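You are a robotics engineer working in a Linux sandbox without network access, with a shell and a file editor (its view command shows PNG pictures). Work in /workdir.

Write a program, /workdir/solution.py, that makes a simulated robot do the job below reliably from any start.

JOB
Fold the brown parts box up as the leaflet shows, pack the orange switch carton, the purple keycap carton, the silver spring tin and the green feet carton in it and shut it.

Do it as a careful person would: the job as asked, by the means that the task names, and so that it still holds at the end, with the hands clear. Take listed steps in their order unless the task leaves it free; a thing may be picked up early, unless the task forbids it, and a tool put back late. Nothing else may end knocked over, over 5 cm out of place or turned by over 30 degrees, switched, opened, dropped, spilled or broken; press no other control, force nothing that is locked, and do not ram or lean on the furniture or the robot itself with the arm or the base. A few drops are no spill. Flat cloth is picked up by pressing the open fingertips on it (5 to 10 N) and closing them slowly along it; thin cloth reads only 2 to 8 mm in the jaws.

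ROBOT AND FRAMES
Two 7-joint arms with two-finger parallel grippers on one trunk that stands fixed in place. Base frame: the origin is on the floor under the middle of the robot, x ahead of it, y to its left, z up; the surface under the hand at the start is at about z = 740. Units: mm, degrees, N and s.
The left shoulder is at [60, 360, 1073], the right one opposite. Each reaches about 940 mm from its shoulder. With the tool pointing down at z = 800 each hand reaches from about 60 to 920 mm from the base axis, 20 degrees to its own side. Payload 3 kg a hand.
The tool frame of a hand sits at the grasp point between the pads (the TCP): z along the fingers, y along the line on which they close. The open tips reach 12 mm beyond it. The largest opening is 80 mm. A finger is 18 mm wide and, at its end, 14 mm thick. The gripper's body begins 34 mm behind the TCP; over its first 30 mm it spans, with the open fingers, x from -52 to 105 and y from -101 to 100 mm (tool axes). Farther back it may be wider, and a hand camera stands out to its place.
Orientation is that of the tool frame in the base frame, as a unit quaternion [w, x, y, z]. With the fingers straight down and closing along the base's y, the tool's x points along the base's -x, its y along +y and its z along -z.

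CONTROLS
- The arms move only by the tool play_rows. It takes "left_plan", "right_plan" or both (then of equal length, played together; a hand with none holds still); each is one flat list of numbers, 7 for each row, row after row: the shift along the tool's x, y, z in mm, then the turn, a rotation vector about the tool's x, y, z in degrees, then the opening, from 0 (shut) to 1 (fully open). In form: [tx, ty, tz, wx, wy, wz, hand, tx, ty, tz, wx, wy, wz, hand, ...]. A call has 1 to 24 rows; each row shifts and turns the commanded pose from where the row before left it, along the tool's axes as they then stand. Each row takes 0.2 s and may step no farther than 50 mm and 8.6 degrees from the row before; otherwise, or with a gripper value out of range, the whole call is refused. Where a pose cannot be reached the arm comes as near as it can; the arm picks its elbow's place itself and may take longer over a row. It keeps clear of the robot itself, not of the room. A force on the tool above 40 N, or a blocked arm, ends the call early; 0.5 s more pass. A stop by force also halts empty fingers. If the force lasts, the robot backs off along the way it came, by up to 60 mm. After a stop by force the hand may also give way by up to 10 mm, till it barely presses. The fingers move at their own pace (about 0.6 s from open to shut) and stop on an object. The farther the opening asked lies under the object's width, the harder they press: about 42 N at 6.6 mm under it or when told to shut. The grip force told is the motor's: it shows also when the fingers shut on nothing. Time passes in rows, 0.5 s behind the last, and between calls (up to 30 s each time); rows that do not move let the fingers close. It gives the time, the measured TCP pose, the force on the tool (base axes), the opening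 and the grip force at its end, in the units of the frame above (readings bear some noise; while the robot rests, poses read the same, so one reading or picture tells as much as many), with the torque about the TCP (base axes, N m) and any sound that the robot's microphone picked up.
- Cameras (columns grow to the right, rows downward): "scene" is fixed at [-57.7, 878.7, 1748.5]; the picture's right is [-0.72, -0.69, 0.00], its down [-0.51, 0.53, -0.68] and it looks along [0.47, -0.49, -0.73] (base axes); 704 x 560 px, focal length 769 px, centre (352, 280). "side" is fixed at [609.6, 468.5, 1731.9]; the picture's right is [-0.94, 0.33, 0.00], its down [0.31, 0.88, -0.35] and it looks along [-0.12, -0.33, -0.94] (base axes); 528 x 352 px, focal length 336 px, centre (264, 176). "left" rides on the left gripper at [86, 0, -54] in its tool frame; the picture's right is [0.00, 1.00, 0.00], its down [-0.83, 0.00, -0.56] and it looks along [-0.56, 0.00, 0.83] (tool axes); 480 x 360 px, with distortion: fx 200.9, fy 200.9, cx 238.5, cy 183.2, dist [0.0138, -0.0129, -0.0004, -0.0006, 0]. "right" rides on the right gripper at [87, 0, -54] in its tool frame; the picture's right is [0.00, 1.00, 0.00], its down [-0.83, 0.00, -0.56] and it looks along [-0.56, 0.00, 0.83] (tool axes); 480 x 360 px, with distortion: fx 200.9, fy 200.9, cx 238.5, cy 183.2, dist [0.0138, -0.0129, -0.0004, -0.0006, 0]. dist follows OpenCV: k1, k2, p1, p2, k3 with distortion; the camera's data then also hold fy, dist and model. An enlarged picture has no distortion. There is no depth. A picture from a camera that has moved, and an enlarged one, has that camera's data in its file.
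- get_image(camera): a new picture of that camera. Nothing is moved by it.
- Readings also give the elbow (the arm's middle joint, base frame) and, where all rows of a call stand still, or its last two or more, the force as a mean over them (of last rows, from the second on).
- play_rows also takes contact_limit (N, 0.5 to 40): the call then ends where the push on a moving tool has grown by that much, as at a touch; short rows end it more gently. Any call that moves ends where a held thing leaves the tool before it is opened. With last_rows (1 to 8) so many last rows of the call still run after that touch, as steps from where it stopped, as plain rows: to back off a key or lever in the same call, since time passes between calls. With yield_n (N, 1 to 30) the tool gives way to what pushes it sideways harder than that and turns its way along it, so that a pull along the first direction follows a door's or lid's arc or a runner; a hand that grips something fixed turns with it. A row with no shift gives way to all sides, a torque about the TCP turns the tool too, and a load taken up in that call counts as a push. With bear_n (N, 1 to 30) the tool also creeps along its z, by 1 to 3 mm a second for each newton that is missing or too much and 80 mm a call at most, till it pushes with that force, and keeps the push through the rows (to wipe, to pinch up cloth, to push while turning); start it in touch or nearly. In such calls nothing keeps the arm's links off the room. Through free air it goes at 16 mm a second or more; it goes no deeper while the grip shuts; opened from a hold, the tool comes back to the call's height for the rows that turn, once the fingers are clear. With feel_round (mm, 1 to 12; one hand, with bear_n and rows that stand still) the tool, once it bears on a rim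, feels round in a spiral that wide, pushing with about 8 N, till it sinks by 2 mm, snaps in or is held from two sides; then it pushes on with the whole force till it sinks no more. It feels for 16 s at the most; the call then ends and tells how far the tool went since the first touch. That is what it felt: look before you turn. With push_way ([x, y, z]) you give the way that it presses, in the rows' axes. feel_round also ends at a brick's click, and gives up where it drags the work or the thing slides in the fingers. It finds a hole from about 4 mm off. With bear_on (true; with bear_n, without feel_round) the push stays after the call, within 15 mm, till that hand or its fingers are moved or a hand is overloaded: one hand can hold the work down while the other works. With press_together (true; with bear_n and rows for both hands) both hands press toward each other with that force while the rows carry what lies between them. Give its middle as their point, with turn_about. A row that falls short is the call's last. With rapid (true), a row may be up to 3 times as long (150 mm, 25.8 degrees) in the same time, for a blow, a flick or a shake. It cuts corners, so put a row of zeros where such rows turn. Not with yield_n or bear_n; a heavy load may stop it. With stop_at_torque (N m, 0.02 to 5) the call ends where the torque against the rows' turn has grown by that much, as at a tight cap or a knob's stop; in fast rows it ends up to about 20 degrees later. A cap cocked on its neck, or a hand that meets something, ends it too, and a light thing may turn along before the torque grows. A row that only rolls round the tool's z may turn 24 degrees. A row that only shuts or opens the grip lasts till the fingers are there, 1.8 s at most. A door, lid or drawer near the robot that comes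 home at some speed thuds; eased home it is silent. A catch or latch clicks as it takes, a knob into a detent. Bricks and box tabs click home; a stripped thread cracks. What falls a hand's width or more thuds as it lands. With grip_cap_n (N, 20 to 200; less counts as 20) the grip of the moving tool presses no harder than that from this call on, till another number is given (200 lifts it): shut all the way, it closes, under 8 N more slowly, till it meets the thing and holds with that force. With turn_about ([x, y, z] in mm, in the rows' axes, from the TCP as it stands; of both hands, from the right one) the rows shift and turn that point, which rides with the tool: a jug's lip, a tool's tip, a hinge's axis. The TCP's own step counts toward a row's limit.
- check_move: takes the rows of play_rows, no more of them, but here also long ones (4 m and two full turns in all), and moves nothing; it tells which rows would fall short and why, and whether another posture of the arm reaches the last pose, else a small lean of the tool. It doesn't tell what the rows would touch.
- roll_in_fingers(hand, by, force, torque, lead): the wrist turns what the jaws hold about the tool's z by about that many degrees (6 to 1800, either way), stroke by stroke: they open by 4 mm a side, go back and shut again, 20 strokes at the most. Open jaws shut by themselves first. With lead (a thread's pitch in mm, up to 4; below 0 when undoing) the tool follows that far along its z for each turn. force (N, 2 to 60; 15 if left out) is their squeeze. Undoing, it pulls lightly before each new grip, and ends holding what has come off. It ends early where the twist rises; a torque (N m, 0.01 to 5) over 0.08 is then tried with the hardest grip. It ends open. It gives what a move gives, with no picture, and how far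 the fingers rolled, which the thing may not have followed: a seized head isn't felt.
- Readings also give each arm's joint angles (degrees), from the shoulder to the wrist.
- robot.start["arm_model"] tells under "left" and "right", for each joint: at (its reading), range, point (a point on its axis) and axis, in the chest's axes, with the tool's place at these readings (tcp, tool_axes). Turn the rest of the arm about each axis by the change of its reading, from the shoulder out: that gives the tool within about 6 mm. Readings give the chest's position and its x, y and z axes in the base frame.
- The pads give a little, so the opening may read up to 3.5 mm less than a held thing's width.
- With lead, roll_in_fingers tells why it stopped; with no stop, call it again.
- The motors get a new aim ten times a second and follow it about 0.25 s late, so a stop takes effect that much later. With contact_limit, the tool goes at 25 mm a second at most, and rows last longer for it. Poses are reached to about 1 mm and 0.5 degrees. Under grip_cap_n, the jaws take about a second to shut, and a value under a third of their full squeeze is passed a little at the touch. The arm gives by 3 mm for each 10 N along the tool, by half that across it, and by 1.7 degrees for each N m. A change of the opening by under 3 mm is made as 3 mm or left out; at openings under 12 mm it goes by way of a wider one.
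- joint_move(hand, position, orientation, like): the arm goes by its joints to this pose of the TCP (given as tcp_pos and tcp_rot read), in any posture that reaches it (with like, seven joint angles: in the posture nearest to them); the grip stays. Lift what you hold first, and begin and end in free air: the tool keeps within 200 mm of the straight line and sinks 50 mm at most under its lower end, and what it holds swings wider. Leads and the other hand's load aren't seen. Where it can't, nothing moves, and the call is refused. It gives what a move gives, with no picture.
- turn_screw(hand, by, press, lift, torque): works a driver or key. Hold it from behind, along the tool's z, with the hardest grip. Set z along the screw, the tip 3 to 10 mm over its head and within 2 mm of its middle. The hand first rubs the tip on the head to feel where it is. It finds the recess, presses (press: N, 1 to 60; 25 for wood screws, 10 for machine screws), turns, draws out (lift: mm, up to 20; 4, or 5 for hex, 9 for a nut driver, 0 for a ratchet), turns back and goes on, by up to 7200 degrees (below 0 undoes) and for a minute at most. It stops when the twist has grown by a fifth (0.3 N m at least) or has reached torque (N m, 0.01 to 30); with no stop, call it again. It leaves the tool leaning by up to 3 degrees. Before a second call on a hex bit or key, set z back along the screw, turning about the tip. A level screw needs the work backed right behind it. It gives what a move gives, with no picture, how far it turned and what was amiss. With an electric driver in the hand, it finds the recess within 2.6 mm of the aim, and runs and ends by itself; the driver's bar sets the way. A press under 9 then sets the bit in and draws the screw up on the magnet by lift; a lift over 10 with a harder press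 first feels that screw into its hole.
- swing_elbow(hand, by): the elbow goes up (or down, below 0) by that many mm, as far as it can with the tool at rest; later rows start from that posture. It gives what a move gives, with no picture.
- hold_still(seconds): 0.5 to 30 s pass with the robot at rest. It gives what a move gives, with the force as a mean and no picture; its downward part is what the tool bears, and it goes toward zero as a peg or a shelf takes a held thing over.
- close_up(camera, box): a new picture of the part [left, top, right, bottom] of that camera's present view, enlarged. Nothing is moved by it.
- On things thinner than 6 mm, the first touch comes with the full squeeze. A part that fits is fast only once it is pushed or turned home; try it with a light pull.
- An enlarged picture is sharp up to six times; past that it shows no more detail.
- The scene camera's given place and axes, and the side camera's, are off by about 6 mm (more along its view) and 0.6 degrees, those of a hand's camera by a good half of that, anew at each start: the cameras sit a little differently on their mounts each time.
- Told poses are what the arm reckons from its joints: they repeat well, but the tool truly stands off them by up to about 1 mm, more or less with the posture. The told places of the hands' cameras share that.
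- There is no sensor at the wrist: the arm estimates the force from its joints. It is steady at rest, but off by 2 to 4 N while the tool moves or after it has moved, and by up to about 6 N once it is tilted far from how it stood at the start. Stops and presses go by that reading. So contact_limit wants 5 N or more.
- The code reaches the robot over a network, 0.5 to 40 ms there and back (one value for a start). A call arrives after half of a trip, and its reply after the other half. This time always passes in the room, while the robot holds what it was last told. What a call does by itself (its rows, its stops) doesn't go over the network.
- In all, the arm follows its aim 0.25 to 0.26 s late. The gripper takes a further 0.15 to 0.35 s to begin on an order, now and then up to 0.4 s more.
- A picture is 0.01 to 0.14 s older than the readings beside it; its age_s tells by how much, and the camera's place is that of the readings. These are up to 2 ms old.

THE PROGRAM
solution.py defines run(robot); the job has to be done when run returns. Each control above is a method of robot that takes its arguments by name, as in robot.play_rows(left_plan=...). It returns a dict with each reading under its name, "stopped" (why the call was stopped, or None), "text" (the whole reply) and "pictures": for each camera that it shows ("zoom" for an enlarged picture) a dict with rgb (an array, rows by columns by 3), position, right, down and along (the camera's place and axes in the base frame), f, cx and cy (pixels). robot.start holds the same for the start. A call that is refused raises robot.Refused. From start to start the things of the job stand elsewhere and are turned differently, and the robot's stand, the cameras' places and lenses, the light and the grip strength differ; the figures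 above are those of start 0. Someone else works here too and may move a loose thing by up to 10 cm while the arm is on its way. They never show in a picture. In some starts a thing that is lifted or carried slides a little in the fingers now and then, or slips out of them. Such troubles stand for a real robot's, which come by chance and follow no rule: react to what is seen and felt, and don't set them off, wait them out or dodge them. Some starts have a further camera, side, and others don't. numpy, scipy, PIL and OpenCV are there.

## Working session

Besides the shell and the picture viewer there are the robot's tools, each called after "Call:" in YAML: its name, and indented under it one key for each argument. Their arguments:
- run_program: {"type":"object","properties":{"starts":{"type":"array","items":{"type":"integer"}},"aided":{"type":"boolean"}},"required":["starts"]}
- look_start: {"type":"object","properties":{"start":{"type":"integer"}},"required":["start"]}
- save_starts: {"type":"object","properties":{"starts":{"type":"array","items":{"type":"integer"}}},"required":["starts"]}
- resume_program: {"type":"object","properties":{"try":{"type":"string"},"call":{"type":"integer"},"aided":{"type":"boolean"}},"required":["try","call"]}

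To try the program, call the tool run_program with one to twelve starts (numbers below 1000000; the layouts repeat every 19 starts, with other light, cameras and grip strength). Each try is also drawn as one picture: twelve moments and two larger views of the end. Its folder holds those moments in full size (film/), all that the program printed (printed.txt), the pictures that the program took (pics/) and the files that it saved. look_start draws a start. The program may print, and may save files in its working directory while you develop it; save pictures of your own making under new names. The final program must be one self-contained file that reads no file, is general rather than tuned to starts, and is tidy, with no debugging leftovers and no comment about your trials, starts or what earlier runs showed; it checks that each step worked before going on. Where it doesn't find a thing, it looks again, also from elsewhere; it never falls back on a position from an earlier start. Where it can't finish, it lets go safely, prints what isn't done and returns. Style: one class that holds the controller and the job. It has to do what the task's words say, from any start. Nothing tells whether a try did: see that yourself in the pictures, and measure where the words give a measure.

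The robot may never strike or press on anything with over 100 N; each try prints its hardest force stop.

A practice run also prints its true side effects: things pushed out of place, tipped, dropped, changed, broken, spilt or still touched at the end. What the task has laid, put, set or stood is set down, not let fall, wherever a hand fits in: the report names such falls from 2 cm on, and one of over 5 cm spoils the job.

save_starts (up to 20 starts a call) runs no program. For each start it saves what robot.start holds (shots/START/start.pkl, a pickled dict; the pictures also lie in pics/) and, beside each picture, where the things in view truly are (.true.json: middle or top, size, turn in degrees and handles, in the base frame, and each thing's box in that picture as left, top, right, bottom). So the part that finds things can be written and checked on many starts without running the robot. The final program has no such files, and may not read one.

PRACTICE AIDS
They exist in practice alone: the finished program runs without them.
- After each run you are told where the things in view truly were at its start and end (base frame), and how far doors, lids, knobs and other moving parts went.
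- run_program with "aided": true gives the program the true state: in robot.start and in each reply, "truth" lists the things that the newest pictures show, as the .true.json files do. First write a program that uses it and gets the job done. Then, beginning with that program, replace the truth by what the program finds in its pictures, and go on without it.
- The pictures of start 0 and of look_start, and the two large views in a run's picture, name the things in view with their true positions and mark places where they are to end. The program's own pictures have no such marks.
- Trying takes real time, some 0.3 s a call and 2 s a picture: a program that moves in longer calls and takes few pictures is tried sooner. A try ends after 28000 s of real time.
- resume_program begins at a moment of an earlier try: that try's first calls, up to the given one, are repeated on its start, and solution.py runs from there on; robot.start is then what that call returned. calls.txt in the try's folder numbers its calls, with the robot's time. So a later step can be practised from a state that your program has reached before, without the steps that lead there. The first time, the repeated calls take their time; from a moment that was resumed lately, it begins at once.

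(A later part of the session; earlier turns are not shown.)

Call:
run_program:
  starts: [19,39,64,90,111,131,135,164,184,193]
  aided: true

```text
start 19: the program ran to its end; ended at 874 s after 530 calls; force stops 0; side effects: none; picture: runs/097_start19/film.png
truly, at the start (base frame, mm): brown parts box middle [546.0, 276.0, 741.0], turned -4.0 degrees; orange switch carton middle [519.0, -183.0, 754.0], turned 157.0 degrees; brown parts box inside top [546.0, 278.0, 743.0], turned -4.0 degrees; purple keycap carton middle [467.0, -73.0, 753.0], turned 150.0 degrees; silver spring tin middle [557.0, -116.0, 753.0], turned 154.0 degrees; green feet carton middle [429.0, -139.0, 753.0], turned 160.0 degrees; brown parts box back wall middle [552.0, 362.0, 741.0], turned to -0.0 degrees (shut 90.0, open 0.0); brown parts box right side middle [667.0, 268.0, 741.0], turned to 0.0 degrees (shut 90.0, open 0.0); brown parts box right back ear middle [673.0, 353.0, 741.0], turned to 0.0 degrees (shut 90.0, open 0.0); brown parts box front wall middle [540.0, 190.0, 741.0], turned to -0.0 degrees (shut 90.0, open 0.0); brown parts box right front ear middle [660.0, 180.0, 741.0], turned to -0.0 degrees (shut 90.0, open 0.0); brown parts box wall top middle [538.0, 163.0, 741.0], turned to -0.0 degrees (shut 90.0, open 0.0); blue order tray middle [495.0, -129.0, 746.0], turned 154.0 degrees; brown parts box lid middle [558.0, 443.0, 741.0], turned to -0.0 degrees (shut 90.0, open 0.0); brown parts box left side middle [425.0, 285.0, 741.0], turned to 0.0 degrees (shut 90.0, open 0.0); brown parts box inner wall middle [536.0, 135.0, 741.0], turned to -0.0 degrees (shut 90.0, open 0.0)
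truly, at the end (base frame, mm): brown parts box middle [503.0, 144.0, 741.0], turned -24.0 degrees; orange switch carton middle [517.0, 170.0, 753.0], turned -25.0 degrees; purple keycap carton middle [496.0, 127.0, 752.0], turned 155.0 degrees; silver spring tin middle [560.0, 118.0, 752.0], turned 154.0 degrees; green feet carton middle [447.0, 173.0, 752.0], turned 65.0 degrees; brown parts box wall top middle [479.0, 91.0, 791.0], turned to 79.9 degrees (shut 90.0, open 0.0); brown parts box front wall middle [477.0, 88.0, 766.0], turned to 89.5 degrees (shut 90.0, open 0.0); brown parts box inner wall middle [480.0, 95.0, 768.0], turned to 99.2 degrees (shut 90.0, open 0.0); brown parts box lid flap middle [482.0, 99.0, 767.0], turned to 85.8 degrees (shut 90.0, open 0.0); brown parts box lid middle [506.0, 151.0, 789.0], turned to 93.9 degrees (shut 90.0, open 0.0); brown parts box right lid wing middle [589.0, 111.0, 771.0], turned to 90.2 degrees (shut 90.0, open 0.0); brown parts box right side middle [591.0, 105.0, 766.0], turned to 89.6 degrees (shut 90.0, open 0.0); brown parts box left front ear middle [417.0, 119.0, 766.0], turned to 89.6 degrees (shut 90.0, open 0.0); blue order tray middle [495.0, -129.0, 746.0], turned 154.0 degrees; brown parts box left back ear middle [464.0, 226.0, 766.0], turned to 89.4 degrees (shut 90.0, open 0.0); brown parts box right back ear middle [590.0, 169.0, 766.0], turned to 89.4 degrees (shut 90.0, open 0.0)
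truly, parts that move: brown parts box back wall turns from 90 (shut) to 0 (open) degrees: -0 at the start, -1.1 to 90.5 on the way, 87.5 at the end; brown parts box right side turns from 90 (shut) to 0 (open) degrees: 0 at the start, 0 to 138.8 on the way, 89.6 at the end; brown parts box right back ear turns from 90 (shut) to 0 (open) degrees: 0 at the start, -8.8 to 145.1 on the way, 89.4 at the end; brown parts box front wall turns from 90 (shut) to 0 (open) degrees: -0 at the start, -0 to 91.2 on the way, 89.5 at the end; brown parts box right front ear turns from 90 (shut) to 0 (open) degrees: -0 at the start, -8.8 to 145.1 on the way, 89.6 at the end; brown parts box wall top turns from 90 (shut) to 0 (open) degrees: -0 at the start, -0 to 92.1 on the way, 79.9 at the end; brown parts box lid turns from 90 (shut) to 0 (open) degrees: -0 at the start, -0.6 to 93.9 on the way, 93.9 at the end; brown parts box left side turns from 90 (shut) to 0 (open) degrees: 0 at the start, 0 to 137.8 on the way, 89.6 at the end

start 39: the program ran to its end; ended at 873 s after 528 calls; force stops 0; side effects: none; picture: runs/097_start39/film.png
truly, at the start (base frame, mm): brown parts box middle [487.0, 187.0, 741.0], turned 44.0 degrees; orange switch carton middle [433.0, -98.0, 754.0], turned -7.0 degrees; brown parts box inside top [486.0, 189.0, 743.0], turned 44.0 degrees; purple keycap carton middle [514.0, -190.0, 753.0], turned -14.0 degrees; silver spring tin middle [415.0, -172.0, 753.0], turned -10.0 degrees; green feet carton middle [532.0, -116.0, 753.0], turned -4.0 degrees; brown parts box right side middle [574.0, 272.0, 741.0], turned to 0.0 degrees (shut 90.0, open 0.0); brown parts box back wall middle [427.0, 249.0, 741.0], turned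 to -0.0 degrees (shut 90.0, open 0.0); blue order tray middle [471.0, -144.0, 746.0], turned -10.0 degrees; brown parts box right back ear middle [514.0, 333.0, 741.0], turned to 0.0 degrees (shut 90.0, open 0.0); brown parts box front wall middle [547.0, 126.0, 741.0], turned to -0.0 degrees (shut 90.0, open 0.0); brown parts box right front ear middle [635.0, 209.0, 741.0], turned to -0.0 degrees (shut 90.0, open 0.0); brown parts box lid middle [371.0, 308.0, 741.0], turned to -0.0 degrees (shut 90.0, open 0.0); brown parts box right lid wing middle [448.0, 386.0, 741.0], turned to 0.0 degrees (shut 90.0, open 0.0); brown parts box wall top middle [567.0, 106.0, 741.0], turned to -0.0 degrees (shut 90.0, open 0.0); brown parts box left side middle [400.0, 103.0, 741.0], turned to 0.0 degrees (shut 90.0, open 0.0)
truly, at the end (base frame, mm): brown parts box middle [500.0, 146.0, 741.0], turned -24.0 degrees; orange switch carton middle [513.0, 170.0, 753.0], turned 156.0 degrees; brown parts box inside top [501.0, 147.0, 743.0], turned -24.0 degrees; purple keycap carton middle [493.0, 128.0, 752.0], turned -25.0 degrees; silver spring tin middle [558.0, 120.0, 752.0], turned -9.0 degrees; green feet carton middle [444.0, 174.0, 752.0], turned -114.0 degrees; brown parts box wall top middle [476.0, 93.0, 791.0], turned to 78.9 degrees (shut 90.0, open 0.0); brown parts box right front ear middle [538.0, 65.0, 766.0], turned to 89.6 degrees (shut 90.0, open 0.0); brown parts box front wall middle [475.0, 90.0, 766.0], turned to 89.5 degrees (shut 90.0, open 0.0); brown parts box inner wall middle [478.0, 96.0, 768.0], turned to 100.2 degrees (shut 90.0, open 0.0); brown parts box lid flap middle [480.0, 100.0, 769.0], turned to 86.4 degrees (shut 90.0, open 0.0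); brown parts box lid middle [503.0, 152.0, 790.0], turned to 93.3 degrees (shut 90.0, open 0.0); brown parts box right lid wing middle [586.0, 112.0, 772.0], turned to 89.8 degrees (shut 90.0, open 0.0); brown parts box right side middle [588.0, 106.0, 766.0], turned to 89.5 degrees (shut 90.0, open 0.0); brown parts box left front ear middle [415.0, 121.0, 766.0], turned to 89.6 degrees (shut 90.0, open 0.0); brown parts box left back ear middle [462.0, 228.0, 766.0], turned to 89.4 degrees (shut 90.0, open 0.0)
truly, parts that move: brown parts box right side turns from 90 (shut) to 0 (open) degrees: 0 at the start, 0 to 139.2 on the way, 89.5 at the end; brown parts box back wall turns from 90 (shut) to 0 (open) degrees: -0 at the start, -1.1 to 90.5 on the way, 87.5 at the end; brown parts box right back ear turns from 90 (shut) to 0 (open) degrees: 0 at the start, -9.6 to 145.4 on the way, 89.5 at the end; brown parts box front wall turns from 90 (shut) to 0 (open) degrees: -0 at the start, -0 to 91.1 on the way, 89.5 at the end; brown parts box right front ear turns from 90 (shut) to 0 (open) degrees: -0 at the start, -9.6 to 144.7 on the way, 89.6 at the end; brown parts box lid turns from 90 (shut) to 0 (open) degrees: -0 at the start, -0.6 to 93.3 on the way, 93.3 at the end; brown parts box right lid wing turns from 90 (shut) to 0 (open) degrees: 0 at the start, 0 to 152.3 on the way, 89.8 at the end; brown parts box wall top turns from 90 (shut) to 0 (open) degrees: -0 at the start, -0 to 93 on the way, 78.9 at the end

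start 64: the program ran to its end; ended at 866 s after 534 calls; force stops 0; side effects: none; picture: runs/097_start64/film.png
truly, at the start (base frame, mm): brown parts box middle [555.0, 113.0, 741.0], turned -99.0 degrees; orange switch carton middle [617.0, -130.0, 754.0], turned -69.0 degrees; brown parts box inside top [556.0, 112.0, 743.0], turned -99.0 degrees; purple keycap carton middle [574.0, -244.0, 753.0], turned -76.0 degrees; silver spring tin middle [543.0, -149.0, 753.0], turned -72.0 degrees; green feet carton middle [648.0, -225.0, 753.0], turned -66.0 degrees; brown parts box front wall middle [470.0, 127.0, 741.0], turned to -0.0 degrees (shut 90.0, open 0.0); brown parts box wall top middle [442.0, 131.0, 741.0], turned to -0.0 degrees (shut 90.0, open 0.0); brown parts box right front ear middle [449.0, 7.0, 741.0], turned to -0.0 degrees (shut 90.0, open 0.0); brown parts box inner wall middle [415.0, 135.0, 741.0], turned to -0.0 degrees (shut 90.0, open 0.0); brown parts box right side middle [535.0, -7.0, 741.0], turned to 0.0 degrees (shut 90.0, open 0.0); brown parts box back wall middle [640.0, 99.0, 741.0], turned to -0.0 degrees (shut 90.0, open 0.0); brown parts box right back ear middle [620.0, -21.0, 741.0], turned to 0.0 degrees (shut 90.0, open 0.0); brown parts box left front ear middle [488.0, 246.0, 741.0], turned to -0.0 degrees (shut 90.0, open 0.0); brown parts box left side middle [574.0, 232.0, 741.0], turned to 0.0 degrees (shut 90.0, open 0.0); brown parts box left back ear middle [659.0, 218.0, 741.0], turned to 0.0 degrees (shut 90.0, open 0.0)
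truly, at the end (base frame, mm): brown parts box middle [507.0, 144.0, 741.0], turned -24.0 degrees; orange switch carton middle [516.0, 169.0, 753.0], turned 157.0 degrees; brown parts box inside top [508.0, 146.0, 743.0], turned -24.0 degrees; purple keycap carton middle [499.0, 125.0, 752.0], turned -24.0 degrees; silver spring tin middle [565.0, 115.0, 752.0], turned -70.0 degrees; green feet carton middle [448.0, 171.0, 752.0], turned -114.0 degrees; brown parts box wall top middle [484.0, 91.0, 791.0], turned to 77.3 degrees (shut 90.0, open 0.0); brown parts box front wall middle [482.0, 88.0, 766.0], turned to 89.6 degrees (shut 90.0, open 0.0); brown parts box inner wall middle [485.0, 94.0, 768.0], turned to 101.7 degrees (shut 90.0, open 0.0); brown parts box lid flap middle [487.0, 98.0, 766.0], turned to 85.0 degrees (shut 90.0, open 0.0); brown parts box lid middle [510.0, 151.0, 788.0], turned to 94.7 degrees (shut 90.0, open 0.0); brown parts box right lid wing middle [594.0, 112.0, 770.0], turned to 89.8 degrees (shut 90.0, open 0.0); brown parts box right side middle [596.0, 105.0, 766.0], turned to 89.7 degrees (shut 90.0, open 0.0); brown parts box left front ear middle [422.0, 118.0, 766.0], turned to 89.6 degrees (shut 90.0, open 0.0); brown parts box left back ear middle [468.0, 226.0, 766.0], turned to 89.7 degrees (shut 90.0, open 0.0); brown parts box back wall middle [533.0, 202.0, 766.0], turned to 87.6 degrees (shut 90.0, open 0.0)
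truly, parts that move: brown parts box front wall turns from 90 (shut) to 0 (open) degrees: -0 at the start, -0 to 91.2 on the way, 89.6 at the end; brown parts box wall top turns from 90 (shut) to 0 (open) degrees: -0 at the start, -0 to 89.2 on the way, 77.3 at the end; brown parts box right front ear turns from 90 (shut) to 0 (open) degrees: -0 at the start, -6.4 to 144.7 on the way, 89.6 at the end; brown parts box inner wall turns from 90 (shut) to 0 (open) degrees: -0 at the start, -0 to 108.7 on the way, 101.7 at the end; brown parts box right side turns from 90 (shut) to 0 (open) degrees: 0 at the start, 0 to 137.6 on the way, 89.7 at the end; brown parts box back wall turns from 90 (shut) to 0 (open) degrees: -0 at the start, -1.1 to 90.5 on the way, 87.6 at the end; brown parts box right back ear turns from 90 (shut) to 0 (open) degrees: 0 at the start, -6.4 to 145.6 on the way, 90.1 at the end; brown parts box left front ear turns from 90 (shut) to 0 (open) degrees: -0 at the start, -9.5 to 144.9 on the way, 89.6 at the end

start 90: the program ran to its end; ended at 547 s after 323 calls; force stops 2, the hardest at 47 N; side effects: none; picture: runs/097_start90/film.png
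truly, at the start (base frame, mm): brown parts box middle [526.0, 215.0, 741.0], turned -62.0 degrees; orange switch carton middle [463.0, -165.0, 754.0], turned 113.0 degrees; brown parts box inside top [528.0, 215.0, 743.0], turned -62.0 degrees; purple keycap carton middle [502.0, -50.0, 753.0], turned 106.0 degrees; silver spring tin middle [536.0, -144.0, 753.0], turned 110.0 degrees; green feet carton middle [429.0, -71.0, 753.0], turned 116.0 degrees; blue order tray middle [483.0, -110.0, 746.0], turned 110.0 degrees; brown parts box back wall middle [603.0, 255.0, 741.0], turned to -0.0 degrees (shut 90.0, open 0.0); brown parts box left side middle [469.0, 321.0, 741.0], turned to 0.0 degrees (shut 90.0, open 0.0); brown parts box left back ear middle [545.0, 362.0, 741.0], turned to 0.0 degrees (shut 90.0, open 0.0); brown parts box front wall middle [450.0, 174.0, 741.0], turned to -0.0 degrees (shut 90.0, open 0.0); brown parts box lid middle [674.0, 293.0, 741.0], turned to -0.0 degrees (shut 90.0, open 0.0); brown parts box wall top middle [426.0, 161.0, 741.0], turned to -0.0 degrees (shut 90.0, open 0.0); brown parts box left front ear middle [392.0, 280.0, 741.0], turned to -0.0 degrees (shut 90.0, open 0.0); brown parts box right side middle [583.0, 108.0, 741.0], turned to 0.0 degrees (shut 90.0, open 0.0); brown parts box right back ear middle [659.0, 148.0, 741.0], turned to 0.0 degrees (shut 90.0, open 0.0)
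truly, at the end (base frame, mm): brown parts box middle [514.0, 200.0, 741.0], turned -89.0 degrees; orange switch carton middle [463.0, -165.0, 754.0], turned 113.0 degrees; brown parts box inside top [516.0, 200.0, 743.0], turned -89.0 degrees; purple keycap carton middle [502.0, -50.0, 753.0], turned 106.0 degrees; silver spring tin middle [536.0, -144.0, 753.0], turned 110.0 degrees; green feet carton middle [429.0, -71.0, 753.0], turned 116.0 degrees; brown parts box left side middle [513.0, 300.0, 766.0], turned to 83.1 degrees (shut 90.0, open 0.0); brown parts box right side middle [515.0, 100.0, 766.0], turned to 81.6 degrees (shut 90.0, open 0.0); brown parts box left back ear middle [573.0, 273.0, 769.0], turned to 85.6 degrees (shut 90.0, open 0.0); brown parts box right back ear middle [576.0, 128.0, 770.0], turned to 84.8 degrees (shut 90.0, open 0.0); brown parts box right front ear middle [455.0, 128.0, 770.0], turned to 85.7 degrees (shut 90.0, open 0.0); brown parts box left front ear middle [453.0, 270.0, 769.0], turned to 85.2 degrees (shut 90.0, open 0.0); blue order tray middle [483.0, -110.0, 746.0], turned 110.0 degrees; brown parts box left lid wing middle [683.0, 312.0, 742.0], turned to 0.5 degrees (shut 90.0, open 0.0); brown parts box inner wall middle [446.0, 199.0, 794.0], turned to 57.5 degrees (shut 90.0, open 0.0); brown parts box right lid wing middle [686.0, 93.0, 742.0], turned to 0.2 degrees (shut 90.0, open 0.0)
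truly, parts that move: brown parts box back wall turns from 90 (shut) to 0 (open) degrees: -0 at the start, -0.9 to 3 on the way, 0 at the end; brown parts box left side turns from 90 (shut) to 0 (open) degrees: 0 at the start, 0 to 140.2 on the way, 83.1 at the end; brown parts box left back ear turns from 90 (shut) to 0 (open) degrees: 0 at the start, -11.7 to 145.5 on the way, 85.6 at the end; brown parts box front wall turns from 90 (shut) to 0 (open) degrees: -0 at the start, -0 to 91.1 on the way, 51 at the end; brown parts box lid turns from 90 (shut) to 0 (open) degrees: -0 at the start, -0.1 to 0.1 on the way, -0 at the end; brown parts box wall top turns from 90 (shut) to 0 (open) degrees: -0 at the start, -0 to 93 on the way, 51.7 at the end; brown parts box left front ear turns from 90 (shut) to 0 (open) degrees: -0 at the start, -11.7 to 144.1 on the way, 85.2 at the end; brown parts box right side turns from 90 (shut) to 0 (open) degrees: 0 at the start, 0 to 137.8 on the way, 81.6 at the end

start 111: the program ran to its end; ended at 858 s after 528 calls; force stops 0; side effects: none; picture: runs/097_start111/film.png
truly, at the start (base frame, mm): brown parts box middle [435.0, 203.0, 741.0], turned -80.0 degrees; orange switch carton middle [447.0, -159.0, 754.0], turned 101.0 degrees; brown parts box inside top [436.0, 204.0, 743.0], turned -80.0 degrees; purple keycap carton middle [508.0, -54.0, 753.0], turned 94.0 degrees; silver spring tin middle [522.0, -153.0, 753.0], turned 98.0 degrees; green feet carton middle [432.0, -60.0, 753.0], turned 104.0 degrees; brown parts box lid middle [600.0, 231.0, 741.0], turned to -0.0 degrees (shut 90.0, open 0.0); brown parts box lid flap middle [675.0, 244.0, 741.0], turned to 0.0 degrees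 (shut 90.0, open 0.0); brown parts box back wall middle [520.0, 218.0, 741.0], turned to -0.0 degrees (shut 90.0, open 0.0); brown parts box left lid wing middle [584.0, 340.0, 741.0], turned to 0.0 degrees (shut 90.0, open 0.0); brown parts box right lid wing middle [621.0, 123.0, 741.0], turned to 0.0 degrees (shut 90.0, open 0.0); brown parts box left back ear middle [499.0, 337.0, 741.0], turned to 0.0 degrees (shut 90.0, open 0.0); brown parts box right back ear middle [539.0, 98.0, 741.0], turned to 0.0 degrees (shut 90.0, open 0.0); brown parts box left side middle [415.0, 323.0, 741.0], turned to 0.0 degrees (shut 90.0, open 0.0); parts box leaflet middle [896.0, 246.0, 873.0], turned -98.0 degrees; brown parts box right side middle [455.0, 84.0, 741.0], turned to 0.0 degrees (shut 90.0, open 0.0)
truly, at the end (base frame, mm): brown parts box middle [507.0, 143.0, 741.0], turned -24.0 degrees; orange switch carton middle [517.0, 166.0, 753.0], turned -25.0 degrees; brown parts box inside top [507.0, 144.0, 743.0], turned -24.0 degrees; purple keycap carton middle [497.0, 124.0, 752.0], turned 155.0 degrees; silver spring tin middle [562.0, 115.0, 752.0], turned 100.0 degrees; green feet carton middle [450.0, 170.0, 752.0], turned 65.0 degrees; brown parts box wall top middle [482.0, 90.0, 791.0], turned to 80.9 degrees (shut 90.0, open 0.0); brown parts box right front ear middle [544.0, 62.0, 766.0], turned to 89.6 degrees (shut 90.0, open 0.0); brown parts box front wall middle [481.0, 87.0, 766.0], turned to 89.5 degrees (shut 90.0, open 0.0); brown parts box inner wall middle [484.0, 93.0, 767.0], turned to 98.2 degrees (shut 90.0, open 0.0); brown parts box lid flap middle [486.0, 97.0, 767.0], turned to 85.5 degrees (shut 90.0, open 0.0); brown parts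 box lid middle [510.0, 149.0, 789.0], turned to 94.3 degrees (shut 90.0, open 0.0); brown parts box right lid wing middle [592.0, 109.0, 771.0], turned to 91.0 degrees (shut 90.0, open 0.0); brown parts box right side middle [595.0, 103.0, 766.0], turned to 89.6 degrees (shut 90.0, open 0.0); brown parts box left front ear middle [421.0, 118.0, 766.0], turned to 89.6 degrees (shut 90.0, open 0.0); blue order tray middle [478.0, -109.0, 746.0], turned 98.0 degrees
truly, parts that move: brown parts box lid turns from 90 (shut) to 0 (open) degrees: -0 at the start, -0.7 to 94.4 on the way, 94.3 at the end; brown parts box lid flap turns from 90 (shut) to 0 (open) degrees: 0 at the start, 0 to 124.5 on the way, 85.5 at the end; brown parts box back wall turns from 90 (shut) to 0 (open) degrees: -0 at the start, -1.1 to 90.5 on the way, 87.5 at the end; brown parts box left lid wing turns from 90 (shut) to 0 (open) degrees: 0 at the start, 0 to 155 on the way, 91.5 at the end; brown parts box right lid wing turns from 90 (shut) to 0 (open) degrees: 0 at the start, -0.1 to 154.4 on the way, 91 at the end; brown parts box left back ear turns from 90 (shut) to 0 (open) degrees: 0 at the start, -9.1 to 145.7 on the way, 89.4 at the end; brown parts box right back ear turns from 90 (shut) to 0 (open) degrees: 0 at the start, -9.1 to 145.4 on the way, 90 at the end; brown parts box left side turns from 90 (shut) to 0 (open) degrees: 0 at the start, 0 to 139 on the way, 89.6 at the end

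start 131: the program ran to its end; ended at 863 s after 531 calls; force stops 0; side effects: none; picture: runs/097_start131/film.png
truly, at the start (base frame, mm): brown parts box middle [484.0, 248.0, 741.0], turned 44.0 degrees; orange switch carton middle [415.0, -222.0, 754.0], turned 107.0 degrees; brown parts box inside top [483.0, 250.0, 743.0], turned 44.0 degrees; purple keycap carton middle [466.0, -111.0, 753.0], turned 100.0 degrees; silver spring tin middle [490.0, -208.0, 753.0], turned 104.0 degrees; green feet carton middle [391.0, -125.0, 753.0], turned 110.0 degrees; blue order tray middle [441.0, -169.0, 746.0], turned 104.0 degrees; brown parts box right front ear middle [632.0, 269.0, 741.0], turned to -0.0 degrees (shut 90.0, open 0.0); brown parts box wall top middle [563.0, 166.0, 741.0], turned to -0.0 degrees (shut 90.0, open 0.0); brown parts box front wall middle [544.0, 186.0, 741.0], turned to -0.0 degrees (shut 90.0, open 0.0); brown parts box inner wall middle [582.0, 146.0, 741.0], turned to -0.0 degrees (shut 90.0, open 0.0); brown parts box right side middle [572.0, 332.0, 741.0], turned to 0.0 degrees (shut 90.0, open 0.0); parts box leaflet middle [886.0, 173.0, 873.0], turned -77.0 degrees; teal t-shirt middle [479.0, -486.0, 786.0], its own corners (two of the hem, then the upper outer ends) [[577.0, -529.0, 742.0], [545.0, -510.0, 741.0], [576.0, -446.0, 770.0], [575.0, -460.0, 744.0]], the middle of its top edge [420.0, -465.0, 819.0], 12% lying open; brown parts box left front ear middle [458.0, 101.0, 741.0], turned to -0.0 degrees (shut 90.0, open 0.0); brown parts box right back ear middle [512.0, 394.0, 741.0], turned to 0.0 degrees (shut 90.0, open 0.0)
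truly, at the end (base frame, mm): brown parts box middle [498.0, 150.0, 741.0], turned -23.0 degrees; orange switch carton middle [508.0, 174.0, 753.0], turned -23.0 degrees; brown parts box inside top [499.0, 152.0, 743.0], turned -23.0 degrees; purple keycap carton middle [491.0, 132.0, 752.0], turned 157.0 degrees; silver spring tin middle [557.0, 124.0, 752.0], turned 106.0 degrees; green feet carton middle [441.0, 175.0, 752.0], turned 67.0 degrees; brown parts box wall top middle [475.0, 96.0, 791.0], turned to 80.3 degrees (shut 90.0, open 0.0); brown parts box right front ear middle [537.0, 70.0, 766.0], turned to 89.6 degrees (shut 90.0, open 0.0); brown parts box front wall middle [474.0, 93.0, 766.0], turned to 89.5 degrees (shut 90.0, open 0.0); brown parts box inner wall middle [477.0, 100.0, 768.0], turned to 98.7 degrees (shut 90.0, open 0.0); brown parts box lid flap middle [478.0, 104.0, 765.0], turned to 84.8 degrees (shut 90.0, open 0.0); brown parts box lid middle [501.0, 157.0, 788.0], turned to 94.9 degrees (shut 90.0, open 0.0); brown parts box right lid wing middle [585.0, 119.0, 770.0], turned to 90.1 degrees (shut 90.0, open 0.0); brown parts box right side middle [587.0, 113.0, 766.0], turned to 89.7 degrees (shut 90.0, open 0.0); brown parts box left front ear middle [413.0, 123.0, 766.0], turned to 89.6 degrees (shut 90.0, open 0.0); brown parts box left back ear middle [457.0, 231.0, 766.0], turned to 89.6 degrees (shut 90.0, open 0.0)
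truly, parts that move: brown parts box right front ear turns from 90 (shut) to 0 (open) degrees: -0 at the start, -8.6 to 143.9 on the way, 89.6 at the end; brown parts box wall top turns from 90 (shut) to 0 (open) degrees: -0 at the start, -0 to 93.8 on the way, 80.3 at the end; brown parts box front wall turns from 90 (shut) to 0 (open) degrees: -0 at the start, -0 to 91.1 on the way, 89.5 at the end; brown parts box inner wall turns from 90 (shut) to 0 (open) degrees: -0 at the start, -0 to 109.5 on the way, 98.7 at the end; brown parts box right side turns from 90 (shut) to 0 (open) degrees: 0 at the start, 0 to 138.7 on the way, 89.7 at the end; brown parts box left front ear turns from 90 (shut) to 0 (open) degrees: -0 at the start, -10.9 to 144.9 on the way, 89.6 at the end; brown parts box right back ear turns from 90 (shut) to 0 (open) degrees: 0 at the start, -8.6 to 145.7 on the way, 89.3 at the end; brown parts box right lid wing turns from 90 (shut) to 0 (open) degrees: 0 at the start, 0 to 153.7 on the way, 90.1 at the end

start 135: the program ran to its end; ended at 1023 s after 624 calls; force stops 2, the hardest at 45 N; side effects: none; picture: runs/097_start135/film.png
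truly, at the start (base frame, mm): brown parts box middle [544.0, 262.0, 741.0], turned -35.0 degrees; orange switch carton middle [584.0, -211.0, 754.0], turned 143.0 degrees; brown parts box inside top [545.0, 263.0, 743.0], turned -35.0 degrees; purple keycap carton middle [561.0, -91.0, 753.0], turned 136.0 degrees; silver spring tin middle [637.0, -156.0, 753.0], turned 140.0 degrees; green feet carton middle [508.0, -146.0, 753.0], turned 146.0 degrees; brown parts box back wall middle [593.0, 333.0, 741.0], turned to -0.0 degrees (shut 90.0, open 0.0); blue order tray middle [574.0, -153.0, 746.0], turned 140.0 degrees; brown parts box lid middle [640.0, 399.0, 741.0], turned to -0.0 degrees (shut 90.0, open 0.0); brown parts box left back ear middle [494.0, 401.0, 741.0], turned to 0.0 degrees (shut 90.0, open 0.0); brown parts box left side middle [444.0, 331.0, 741.0], turned to 0.0 degrees (shut 90.0, open 0.0); brown parts box right back ear middle [692.0, 263.0, 741.0], turned to 0.0 degrees (shut 90.0, open 0.0); brown parts box left lid wing middle [551.0, 464.0, 741.0], turned to 0.0 degrees (shut 90.0, open 0.0); brown parts box right side middle [643.0, 192.0, 741.0], turned to 0.0 degrees (shut 90.0, open 0.0); brown parts box right lid wing middle [731.0, 338.0, 741.0], turned to 0.0 degrees (shut 90.0, open 0.0); brown parts box front wall middle [494.0, 191.0, 741.0], turned to -0.0 degrees (shut 90.0, open 0.0)
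truly, at the end (base frame, mm): brown parts box middle [502.0, 146.0, 741.0], turned -24.0 degrees; orange switch carton middle [511.0, 170.0, 753.0], turned -24.0 degrees; brown parts box inside top [502.0, 147.0, 743.0], turned -24.0 degrees; purple keycap carton middle [492.0, 126.0, 752.0], turned 156.0 degrees; silver spring tin middle [558.0, 119.0, 752.0], turned 141.0 degrees; green feet carton middle [443.0, 173.0, 752.0], turned 66.0 degrees; brown parts box wall top middle [478.0, 92.0, 791.0], turned to 79.4 degrees (shut 90.0, open 0.0); brown parts box right front ear middle [539.0, 65.0, 766.0], turned to 89.6 degrees (shut 90.0, open 0.0); brown parts box front wall middle [476.0, 89.0, 766.0], turned to 89.5 degrees (shut 90.0, open 0.0); brown parts box inner wall middle [479.0, 96.0, 768.0], turned to 99.6 degrees (shut 90.0, open 0.0); brown parts box lid flap middle [481.0, 100.0, 767.0], turned to 85.5 degrees (shut 90.0, open 0.0); brown parts box lid middle [504.0, 152.0, 789.0], turned to 94.2 degrees (shut 90.0, open 0.0); brown parts box right lid wing middle [587.0, 113.0, 771.0], turned to 90.2 degrees (shut 90.0, open 0.0); brown parts box right side middle [590.0, 106.0, 766.0], turned to 89.6 degrees (shut 90.0, open 0.0); brown parts box left front ear middle [416.0, 120.0, 766.0], turned to 89.6 degrees (shut 90.0, open 0.0); brown parts box left back ear middle [462.0, 227.0, 766.0], turned to 89.4 degrees (shut 90.0, open 0.0)
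truly, parts that move: brown parts box back wall turns from 90 (shut) to 0 (open) degrees: -0 at the start, -1.1 to 90.5 on the way, 87.5 at the end; brown parts box lid turns from 90 (shut) to 0 (open) degrees: -0 at the start, -0.6 to 94.5 on the way, 94.2 at the end; brown parts box left back ear turns from 90 (shut) to 0 (open) degrees: 0 at the start, -10.6 to 145.1 on the way, 89.4 at the end; brown parts box left side turns from 90 (shut) to 0 (open) degrees: 0 at the start, 0 to 139.6 on the way, 89.6 at the end; brown parts box right back ear turns from 90 (shut) to 0 (open) degrees: 0 at the start, -7.7 to 145.3 on the way, 89.4 at the end; brown parts box left lid wing turns from 90 (shut) to 0 (open) degrees: 0 at the start, 0 to 154.4 on the way, 91.2 at the end; brown parts box right side turns from 90 (shut) to 0 (open) degrees: 0 at the start, 0 to 138.3 on the way, 89.6 at the end; brown parts box right lid wing turns from 90 (shut) to 0 (open) degrees: 0 at the start, 0 to 153.2 on the way, 90.2 at the end

start 164: the program ran to its end; ended at 895 s after 554 calls; force stops 0; side effects: none; picture: runs/097_start164/film.png
truly, at the start (base frame, mm): brown parts box middle [597.0, 182.0, 741.0], turned -14.0 degrees; orange switch carton middle [589.0, -191.0, 754.0], turned -155.0 degrees; brown parts box inside top [597.0, 184.0, 743.0], turned -14.0 degrees; purple keycap carton middle [473.0, -156.0, 753.0], turned -162.0 degrees; silver spring tin middle [565.0, -119.0, 753.0], turned -158.0 degrees; green feet carton middle [496.0, -229.0, 753.0], turned -152.0 degrees; blue order tray middle [533.0, -173.0, 746.0], turned -158.0 degrees; brown parts box front wall middle [576.0, 98.0, 741.0], turned to -0.0 degrees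 (shut 90.0, open 0.0); brown parts box back wall middle [617.0, 266.0, 741.0], turned to -0.0 degrees (shut 90.0, open 0.0); brown parts box left side middle [479.0, 211.0, 741.0], turned to 0.0 degrees (shut 90.0, open 0.0); brown parts box wall top middle [569.0, 71.0, 741.0], turned to -0.0 degrees (shut 90.0, open 0.0); brown parts box left front ear middle [458.0, 126.0, 741.0], turned to -0.0 degrees (shut 90.0, open 0.0); brown parts box left back ear middle [500.0, 294.0, 741.0], turned to 0.0 degrees (shut 90.0, open 0.0); brown parts box inner wall middle [563.0, 45.0, 741.0], turned to -0.0 degrees (shut 90.0, open 0.0); brown parts box right side middle [714.0, 153.0, 741.0], turned to 0.0 degrees (shut 90.0, open 0.0); brown parts box right front ear middle [693.0, 68.0, 741.0], turned to -0.0 degrees (shut 90.0, open 0.0)
truly, at the end (base frame, mm): brown parts box middle [522.0, 136.0, 741.0], turned -26.0 degrees; orange switch carton middle [532.0, 159.0, 753.0], turned 154.0 degrees; brown parts box inside top [523.0, 137.0, 743.0], turned -26.0 degrees; purple keycap carton middle [511.0, 119.0, 752.0], turned 154.0 degrees; silver spring tin middle [576.0, 106.0, 752.0], turned -158.0 degrees; green feet carton middle [464.0, 163.0, 752.0], turned -117.0 degrees; brown parts box wall top middle [497.0, 83.0, 791.0], turned to 80.1 degrees (shut 90.0, open 0.0); brown parts box front wall middle [495.0, 80.0, 766.0], turned to 89.5 degrees (shut 90.0, open 0.0); brown parts box inner wall middle [498.0, 86.0, 768.0], turned to 98.9 degrees (shut 90.0, open 0.0); brown parts box lid flap middle [500.0, 91.0, 768.0], turned to 86.0 degrees (shut 90.0, open 0.0); brown parts box lid middle [525.0, 142.0, 789.0], turned to 93.7 degrees (shut 90.0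, open 0.0); brown parts box right lid wing middle [607.0, 100.0, 771.0], turned to 89.3 degrees (shut 90.0, open 0.0); brown parts box right side middle [609.0, 94.0, 766.0], turned to 89.6 degrees (shut 90.0, open 0.0); brown parts box left front ear middle [436.0, 112.0, 766.0], turned to 89.6 degrees (shut 90.0, open 0.0); brown parts box left back ear middle [485.0, 218.0, 766.0], turned to 89.4 degrees (shut 90.0, open 0.0); brown parts box back wall middle [549.0, 192.0, 766.0], turned to 87.5 degrees (shut 90.0, open 0.0)
truly, parts that move: brown parts box front wall turns from 90 (shut) to 0 (open) degrees: -0 at the start, -0 to 91.2 on the way, 89.5 at the end; brown parts box back wall turns from 90 (shut) to 0 (open) degrees: -0 at the start, -1.1 to 90.5 on the way, 87.5 at the end; brown parts box left side turns from 90 (shut) to 0 (open) degrees: 0 at the start, 0 to 140.1 on the way, 89.6 at the end; brown parts box wall top turns from 90 (shut) to 0 (open) degrees: -0 at the start, -0 to 91.1 on the way, 80.1 at the end; brown parts box left front ear turns from 90 (shut) to 0 (open) degrees: -0 at the start, -11.6 to 143.9 on the way, 89.6 at the end; brown parts box left back ear turns from 90 (shut) to 0 (open) degrees: 0 at the start, -11.5 to 146.3 on the way, 89.4 at the end; brown parts box inner wall turns from 90 (shut) to 0 (open) degrees: -0 at the start, -0 to 108.6 on the way, 98.9 at the end; brown parts box right side turns from 90 (shut) to 0 (open) degrees: 0 at the start, 0 to 138.8 on the way, 89.6 at the end

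start 184: the program ran to its end; ended at 862 s after 528 calls; force stops 0; side effects: none; picture: runs/097_start184/film.png
truly, at the start (base frame, mm): brown parts box middle [464.0, 283.0, 741.0], turned -43.0 degrees; orange switch carton middle [452.0, -113.0, 754.0], turned -62.0 degrees; brown parts box inside top [465.0, 284.0, 743.0], turned -43.0 degrees; purple keycap carton middle [423.0, -231.0, 753.0], turned -69.0 degrees; silver spring tin middle [381.0, -140.0, 753.0], turned -65.0 degrees; green feet carton middle [494.0, -204.0, 753.0], turned -59.0 degrees; brown parts box right side middle [553.0, 201.0, 741.0], turned to 0.0 degrees (shut 90.0, open 0.0); brown parts box right back ear middle [611.0, 264.0, 741.0], turned to 0.0 degrees (shut 90.0, open 0.0); brown parts box right front ear middle [493.0, 137.0, 741.0], turned to -0.0 degrees (shut 90.0, open 0.0); brown parts box right lid wing middle [660.0, 333.0, 741.0], turned to 0.0 degrees (shut 90.0, open 0.0); brown parts box back wall middle [523.0, 346.0, 741.0], turned to -0.0 degrees (shut 90.0, open 0.0); blue order tray middle [436.0, -169.0, 746.0], turned -65.0 degrees; brown parts box front wall middle [405.0, 220.0, 741.0], turned to -0.0 degrees (shut 90.0, open 0.0); brown parts box wall top middle [387.0, 199.0, 741.0], turned to -0.0 degrees (shut 90.0, open 0.0); teal t-shirt middle [479.0, -486.0, 786.0], its own corners (two of the hem, then the upper outer ends) [[577.0, -529.0, 742.0], [545.0, -510.0, 741.0], [576.0, -446.0, 770.0], [575.0, -460.0, 744.0]], the middle of its top edge [420.0, -465.0, 819.0], 12% lying open; parts box leaflet middle [901.0, 177.0, 873.0], turned -81.0 degrees
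truly, at the end (base frame, mm): brown parts box middle [525.0, 138.0, 741.0], turned -24.0 degrees; orange switch carton middle [532.0, 162.0, 753.0], turned 155.0 degrees; purple keycap carton middle [514.0, 120.0, 752.0], turned -25.0 degrees; silver spring tin middle [579.0, 109.0, 752.0], turned -64.0 degrees; green feet carton middle [465.0, 167.0, 752.0], turned -115.0 degrees; brown parts box wall top middle [501.0, 84.0, 791.0], turned to 80.1 degrees (shut 90.0, open 0.0); brown parts box right front ear middle [562.0, 57.0, 766.0], turned to 89.6 degrees (shut 90.0, open 0.0); brown parts box front wall middle [500.0, 81.0, 766.0], turned to 89.5 degrees (shut 90.0, open 0.0); brown parts box inner wall middle [502.0, 88.0, 768.0], turned to 98.9 degrees (shut 90.0, open 0.0); brown parts box lid flap middle [504.0, 92.0, 767.0], turned to 85.7 degrees (shut 90.0, open 0.0); brown parts box lid middle [528.0, 144.0, 789.0], turned to 94.0 degrees (shut 90.0, open 0.0); brown parts box right lid wing middle [611.0, 104.0, 771.0], turned to 90.4 degrees (shut 90.0, open 0.0); brown parts box right side middle [613.0, 98.0, 766.0], turned to 89.6 degrees (shut 90.0, open 0.0); brown parts box left front ear middle [440.0, 112.0, 766.0], turned to 89.6 degrees (shut 90.0, open 0.0); brown parts box left back ear middle [486.0, 220.0, 766.0], turned to 89.4 degrees (shut 90.0, open 0.0); brown parts box right back ear middle [612.0, 162.0, 766.0], turned to 89.4 degrees (shut 90.0, open 0.0)
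truly, parts that move: brown parts box right side turns from 90 (shut) to 0 (open) degrees: 0 at the start, 0 to 137.8 on the way, 89.6 at the end; brown parts box right back ear turns from 90 (shut) to 0 (open) degrees: 0 at the start, -6.8 to 145.1 on the way, 89.4 at the end; brown parts box right front ear turns from 90 (shut) to 0 (open) degrees: -0 at the start, -6.8 to 144.5 on the way, 89.6 at the end; brown parts box right lid wing turns from 90 (shut) to 0 (open) degrees: 0 at the start, 0 to 153.1 on the way, 90.4 at the end; brown parts box back wall turns from 90 (shut) to 0 (open) degrees: -0 at the start, -1.1 to 90.5 on the way, 87.5 at the end; brown parts box front wall turns from 90 (shut) to 0 (open) degrees: -0 at the start, -0 to 91.2 on the way, 89.5 at the end; brown parts box wall top turns from 90 (shut) to 0 (open) degrees: -0 at the start, -0 to 92.2 on the way, 80.1 at the end; brown parts box lid turns from 90 (shut) to 0 (open) degrees: -0 at the start, -0.5 to 94.3 on the way, 94 at the end

start 193: the program ran to its end; ended at 980 s after 602 calls; force stops 0; side effects: none; picture: runs/097_start193/film.png
truly, at the start (base frame, mm): brown parts box middle [557.0, 257.0, 741.0], turned -7.0 degrees; orange switch carton middle [426.0, -258.0, 754.0], turned 150.0 degrees; brown parts box inside top [557.0, 259.0, 743.0], turned -7.0 degrees; purple keycap carton middle [388.0, -143.0, 753.0], turned 143.0 degrees; silver spring tin middle [472.0, -197.0, 753.0], turned 147.0 degrees; green feet carton middle [343.0, -204.0, 753.0], turned 153.0 degrees; brown parts box front wall middle [547.0, 171.0, 741.0], turned to -0.0 degrees (shut 90.0, open 0.0); brown parts box left side middle [436.0, 271.0, 741.0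], turned to 0.0 degrees (shut 90.0, open 0.0); brown parts box wall top middle [543.0, 144.0, 741.0], turned to -0.0 degrees (shut 90.0, open 0.0); brown parts box left front ear middle [426.0, 184.0, 741.0], turned to -0.0 degrees (shut 90.0, open 0.0); brown parts box inner wall middle [540.0, 116.0, 741.0], turned to -0.0 degrees (shut 90.0, open 0.0); brown parts box back wall middle [567.0, 343.0, 741.0], turned to -0.0 degrees (shut 90.0, open 0.0); blue order tray middle [409.0, -202.0, 746.0], turned 147.0 degrees; brown parts box left back ear middle [446.0, 356.0, 741.0], turned to 0.0 degrees (shut 90.0, open 0.0); brown parts box right side middle [677.0, 243.0, 741.0], turned to 0.0 degrees (shut 90.0, open 0.0); brown parts box right front ear middle [667.0, 156.0, 741.0], turned to -0.0 degrees (shut 90.0, open 0.0)
truly, at the end (base frame, mm): brown parts box middle [521.0, 138.0, 741.0], turned -26.0 degrees; orange switch carton middle [530.0, 160.0, 753.0], turned -26.0 degrees; purple keycap carton middle [510.0, 119.0, 752.0], turned 153.0 degrees; silver spring tin middle [575.0, 108.0, 752.0], turned -169.0 degrees; green feet carton middle [464.0, 165.0, 752.0], turned 63.0 degrees; brown parts box wall top middle [495.0, 85.0, 791.0], turned to 78.8 degrees (shut 90.0, open 0.0); brown parts box lid flap middle [499.0, 92.0, 771.0], turned to 87.4 degrees (shut 90.0, open 0.0); brown parts box front wall middle [494.0, 82.0, 766.0], turned to 89.5 degrees (shut 90.0, open 0.0); brown parts box inner wall middle [497.0, 88.0, 768.0], turned to 100.3 degrees (shut 90.0, open 0.0); brown parts box lid middle [524.0, 144.0, 791.0], turned to 92.2 degrees (shut 90.0, open 0.0); brown parts box right lid wing middle [605.0, 101.0, 773.0], turned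 to 90.2 degrees (shut 90.0, open 0.0); brown parts box right side middle [608.0, 95.0, 766.0], turned to 89.3 degrees (shut 90.0, open 0.0); brown parts box left front ear middle [434.0, 115.0, 766.0], turned to 89.6 degrees (shut 90.0, open 0.0); brown parts box left back ear middle [484.0, 221.0, 766.0], turned to 89.4 degrees (shut 90.0, open 0.0); brown parts box right back ear middle [609.0, 160.0, 766.0], turned to 89.4 degrees (shut 90.0, open 0.0); brown parts box back wall middle [548.0, 194.0, 766.0], turned to 87.4 degrees (shut 90.0, open 0.0)
truly, parts that move: brown parts box front wall turns from 90 (shut) to 0 (open) degrees: -0 at the start, -0 to 91.3 on the way, 89.5 at the end; brown parts box left side turns from 90 (shut) to 0 (open) degrees: 0 at the start, 0 to 139.4 on the way, 89.3 at the end; brown parts box wall top turns from 90 (shut) to 0 (open) degrees: -0 at the start, -0 to 92 on the way, 78.8 at the end; brown parts box left front ear turns from 90 (shut) to 0 (open) degrees: -0 at the start, -10.1 to 143.9 on the way, 89.6 at the end; brown parts box inner wall turns from 90 (shut) to 0 (open) degrees: -0 at the start, -0 to 107.9 on the way, 100.3 at the end; brown parts box back wall turns from 90 (shut) to 0 (open) degrees: -0 at the start, -1.1 to 90.5 on the way, 87.4 at the end; brown parts box left back ear turns from 90 (shut) to 0 (open) degrees: 0 at the start, -10.1 to 145.7 on the way, 89.4 at the end; brown parts box right side turns from 90 (shut) to 0 (open) degrees: 0 at the start, 0 to 138.1 on the way, 89.3 at the end
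```

```bash
cd /workdir; cat runs/097_start90/log.txt | cut -c1-220 | tail -60; wc -l src/*.py
```

```text
#18 v8 survey [526,214,-62] 
#18 table 295.0 855.0 15 [ 495. -100.]
#28   lift r rs 270 -60 -35
#61 v12 ras [527,214,-62]  rs=81
#78 v16 stbip [491,200,-90] 
#121 v20 rtls [493,201,-90]  ls=82
#154 v24 ftlei [493,200,-91]  lfe=85 lbe=86
#187 v28 ftrei [493,200,-91]  ls=77 rfe=85 rbe=85
#209 v36 stfw [492,201,-91] ERR [-0.7  0.1 -0.7] [579 768] fw=0/24
#245 v40 ltfw [492,201,-91]  fw=26/47 wt=1/73 iw=52/31 ls=83
#255 KEY [('stops so far', '1, the hardest at 43 N')]
#255 lock the front wall: stopped in row 4 (right hand): the force on the tool passed its limit at 43 N (the readings are from after the stop); the commanded pose is now the measured one
#266 v44 ltfw [502,201,-90]  fw=50 wt=52/76 iw=52/27
#300 v48 ltfw [501,200,-91]  wt=52/78 iw=58/31
#310 lock the front wall: stopped in row 4 (right hand): the force on the tool passed its limit at 47 N (the readings are from after the stop); the commanded pose is now the measured one
#321 v52 ltfw [513,200,-90] 
#323 Stopped: could not lock the front wall. Not done: fold the box, pack the orange switch carton, pack the purple keycap carton, pack the silver spring tin, pack the green feet carton, shut the lid.
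  185 src/a_head.py
  176 src/b_motion.py
  299 src/c_vision.py
  143 src/d_watch.py
  381 src/e_fold.py
  154 src/f_pack.py
   90 src/g_shut.py
 1428 total
```

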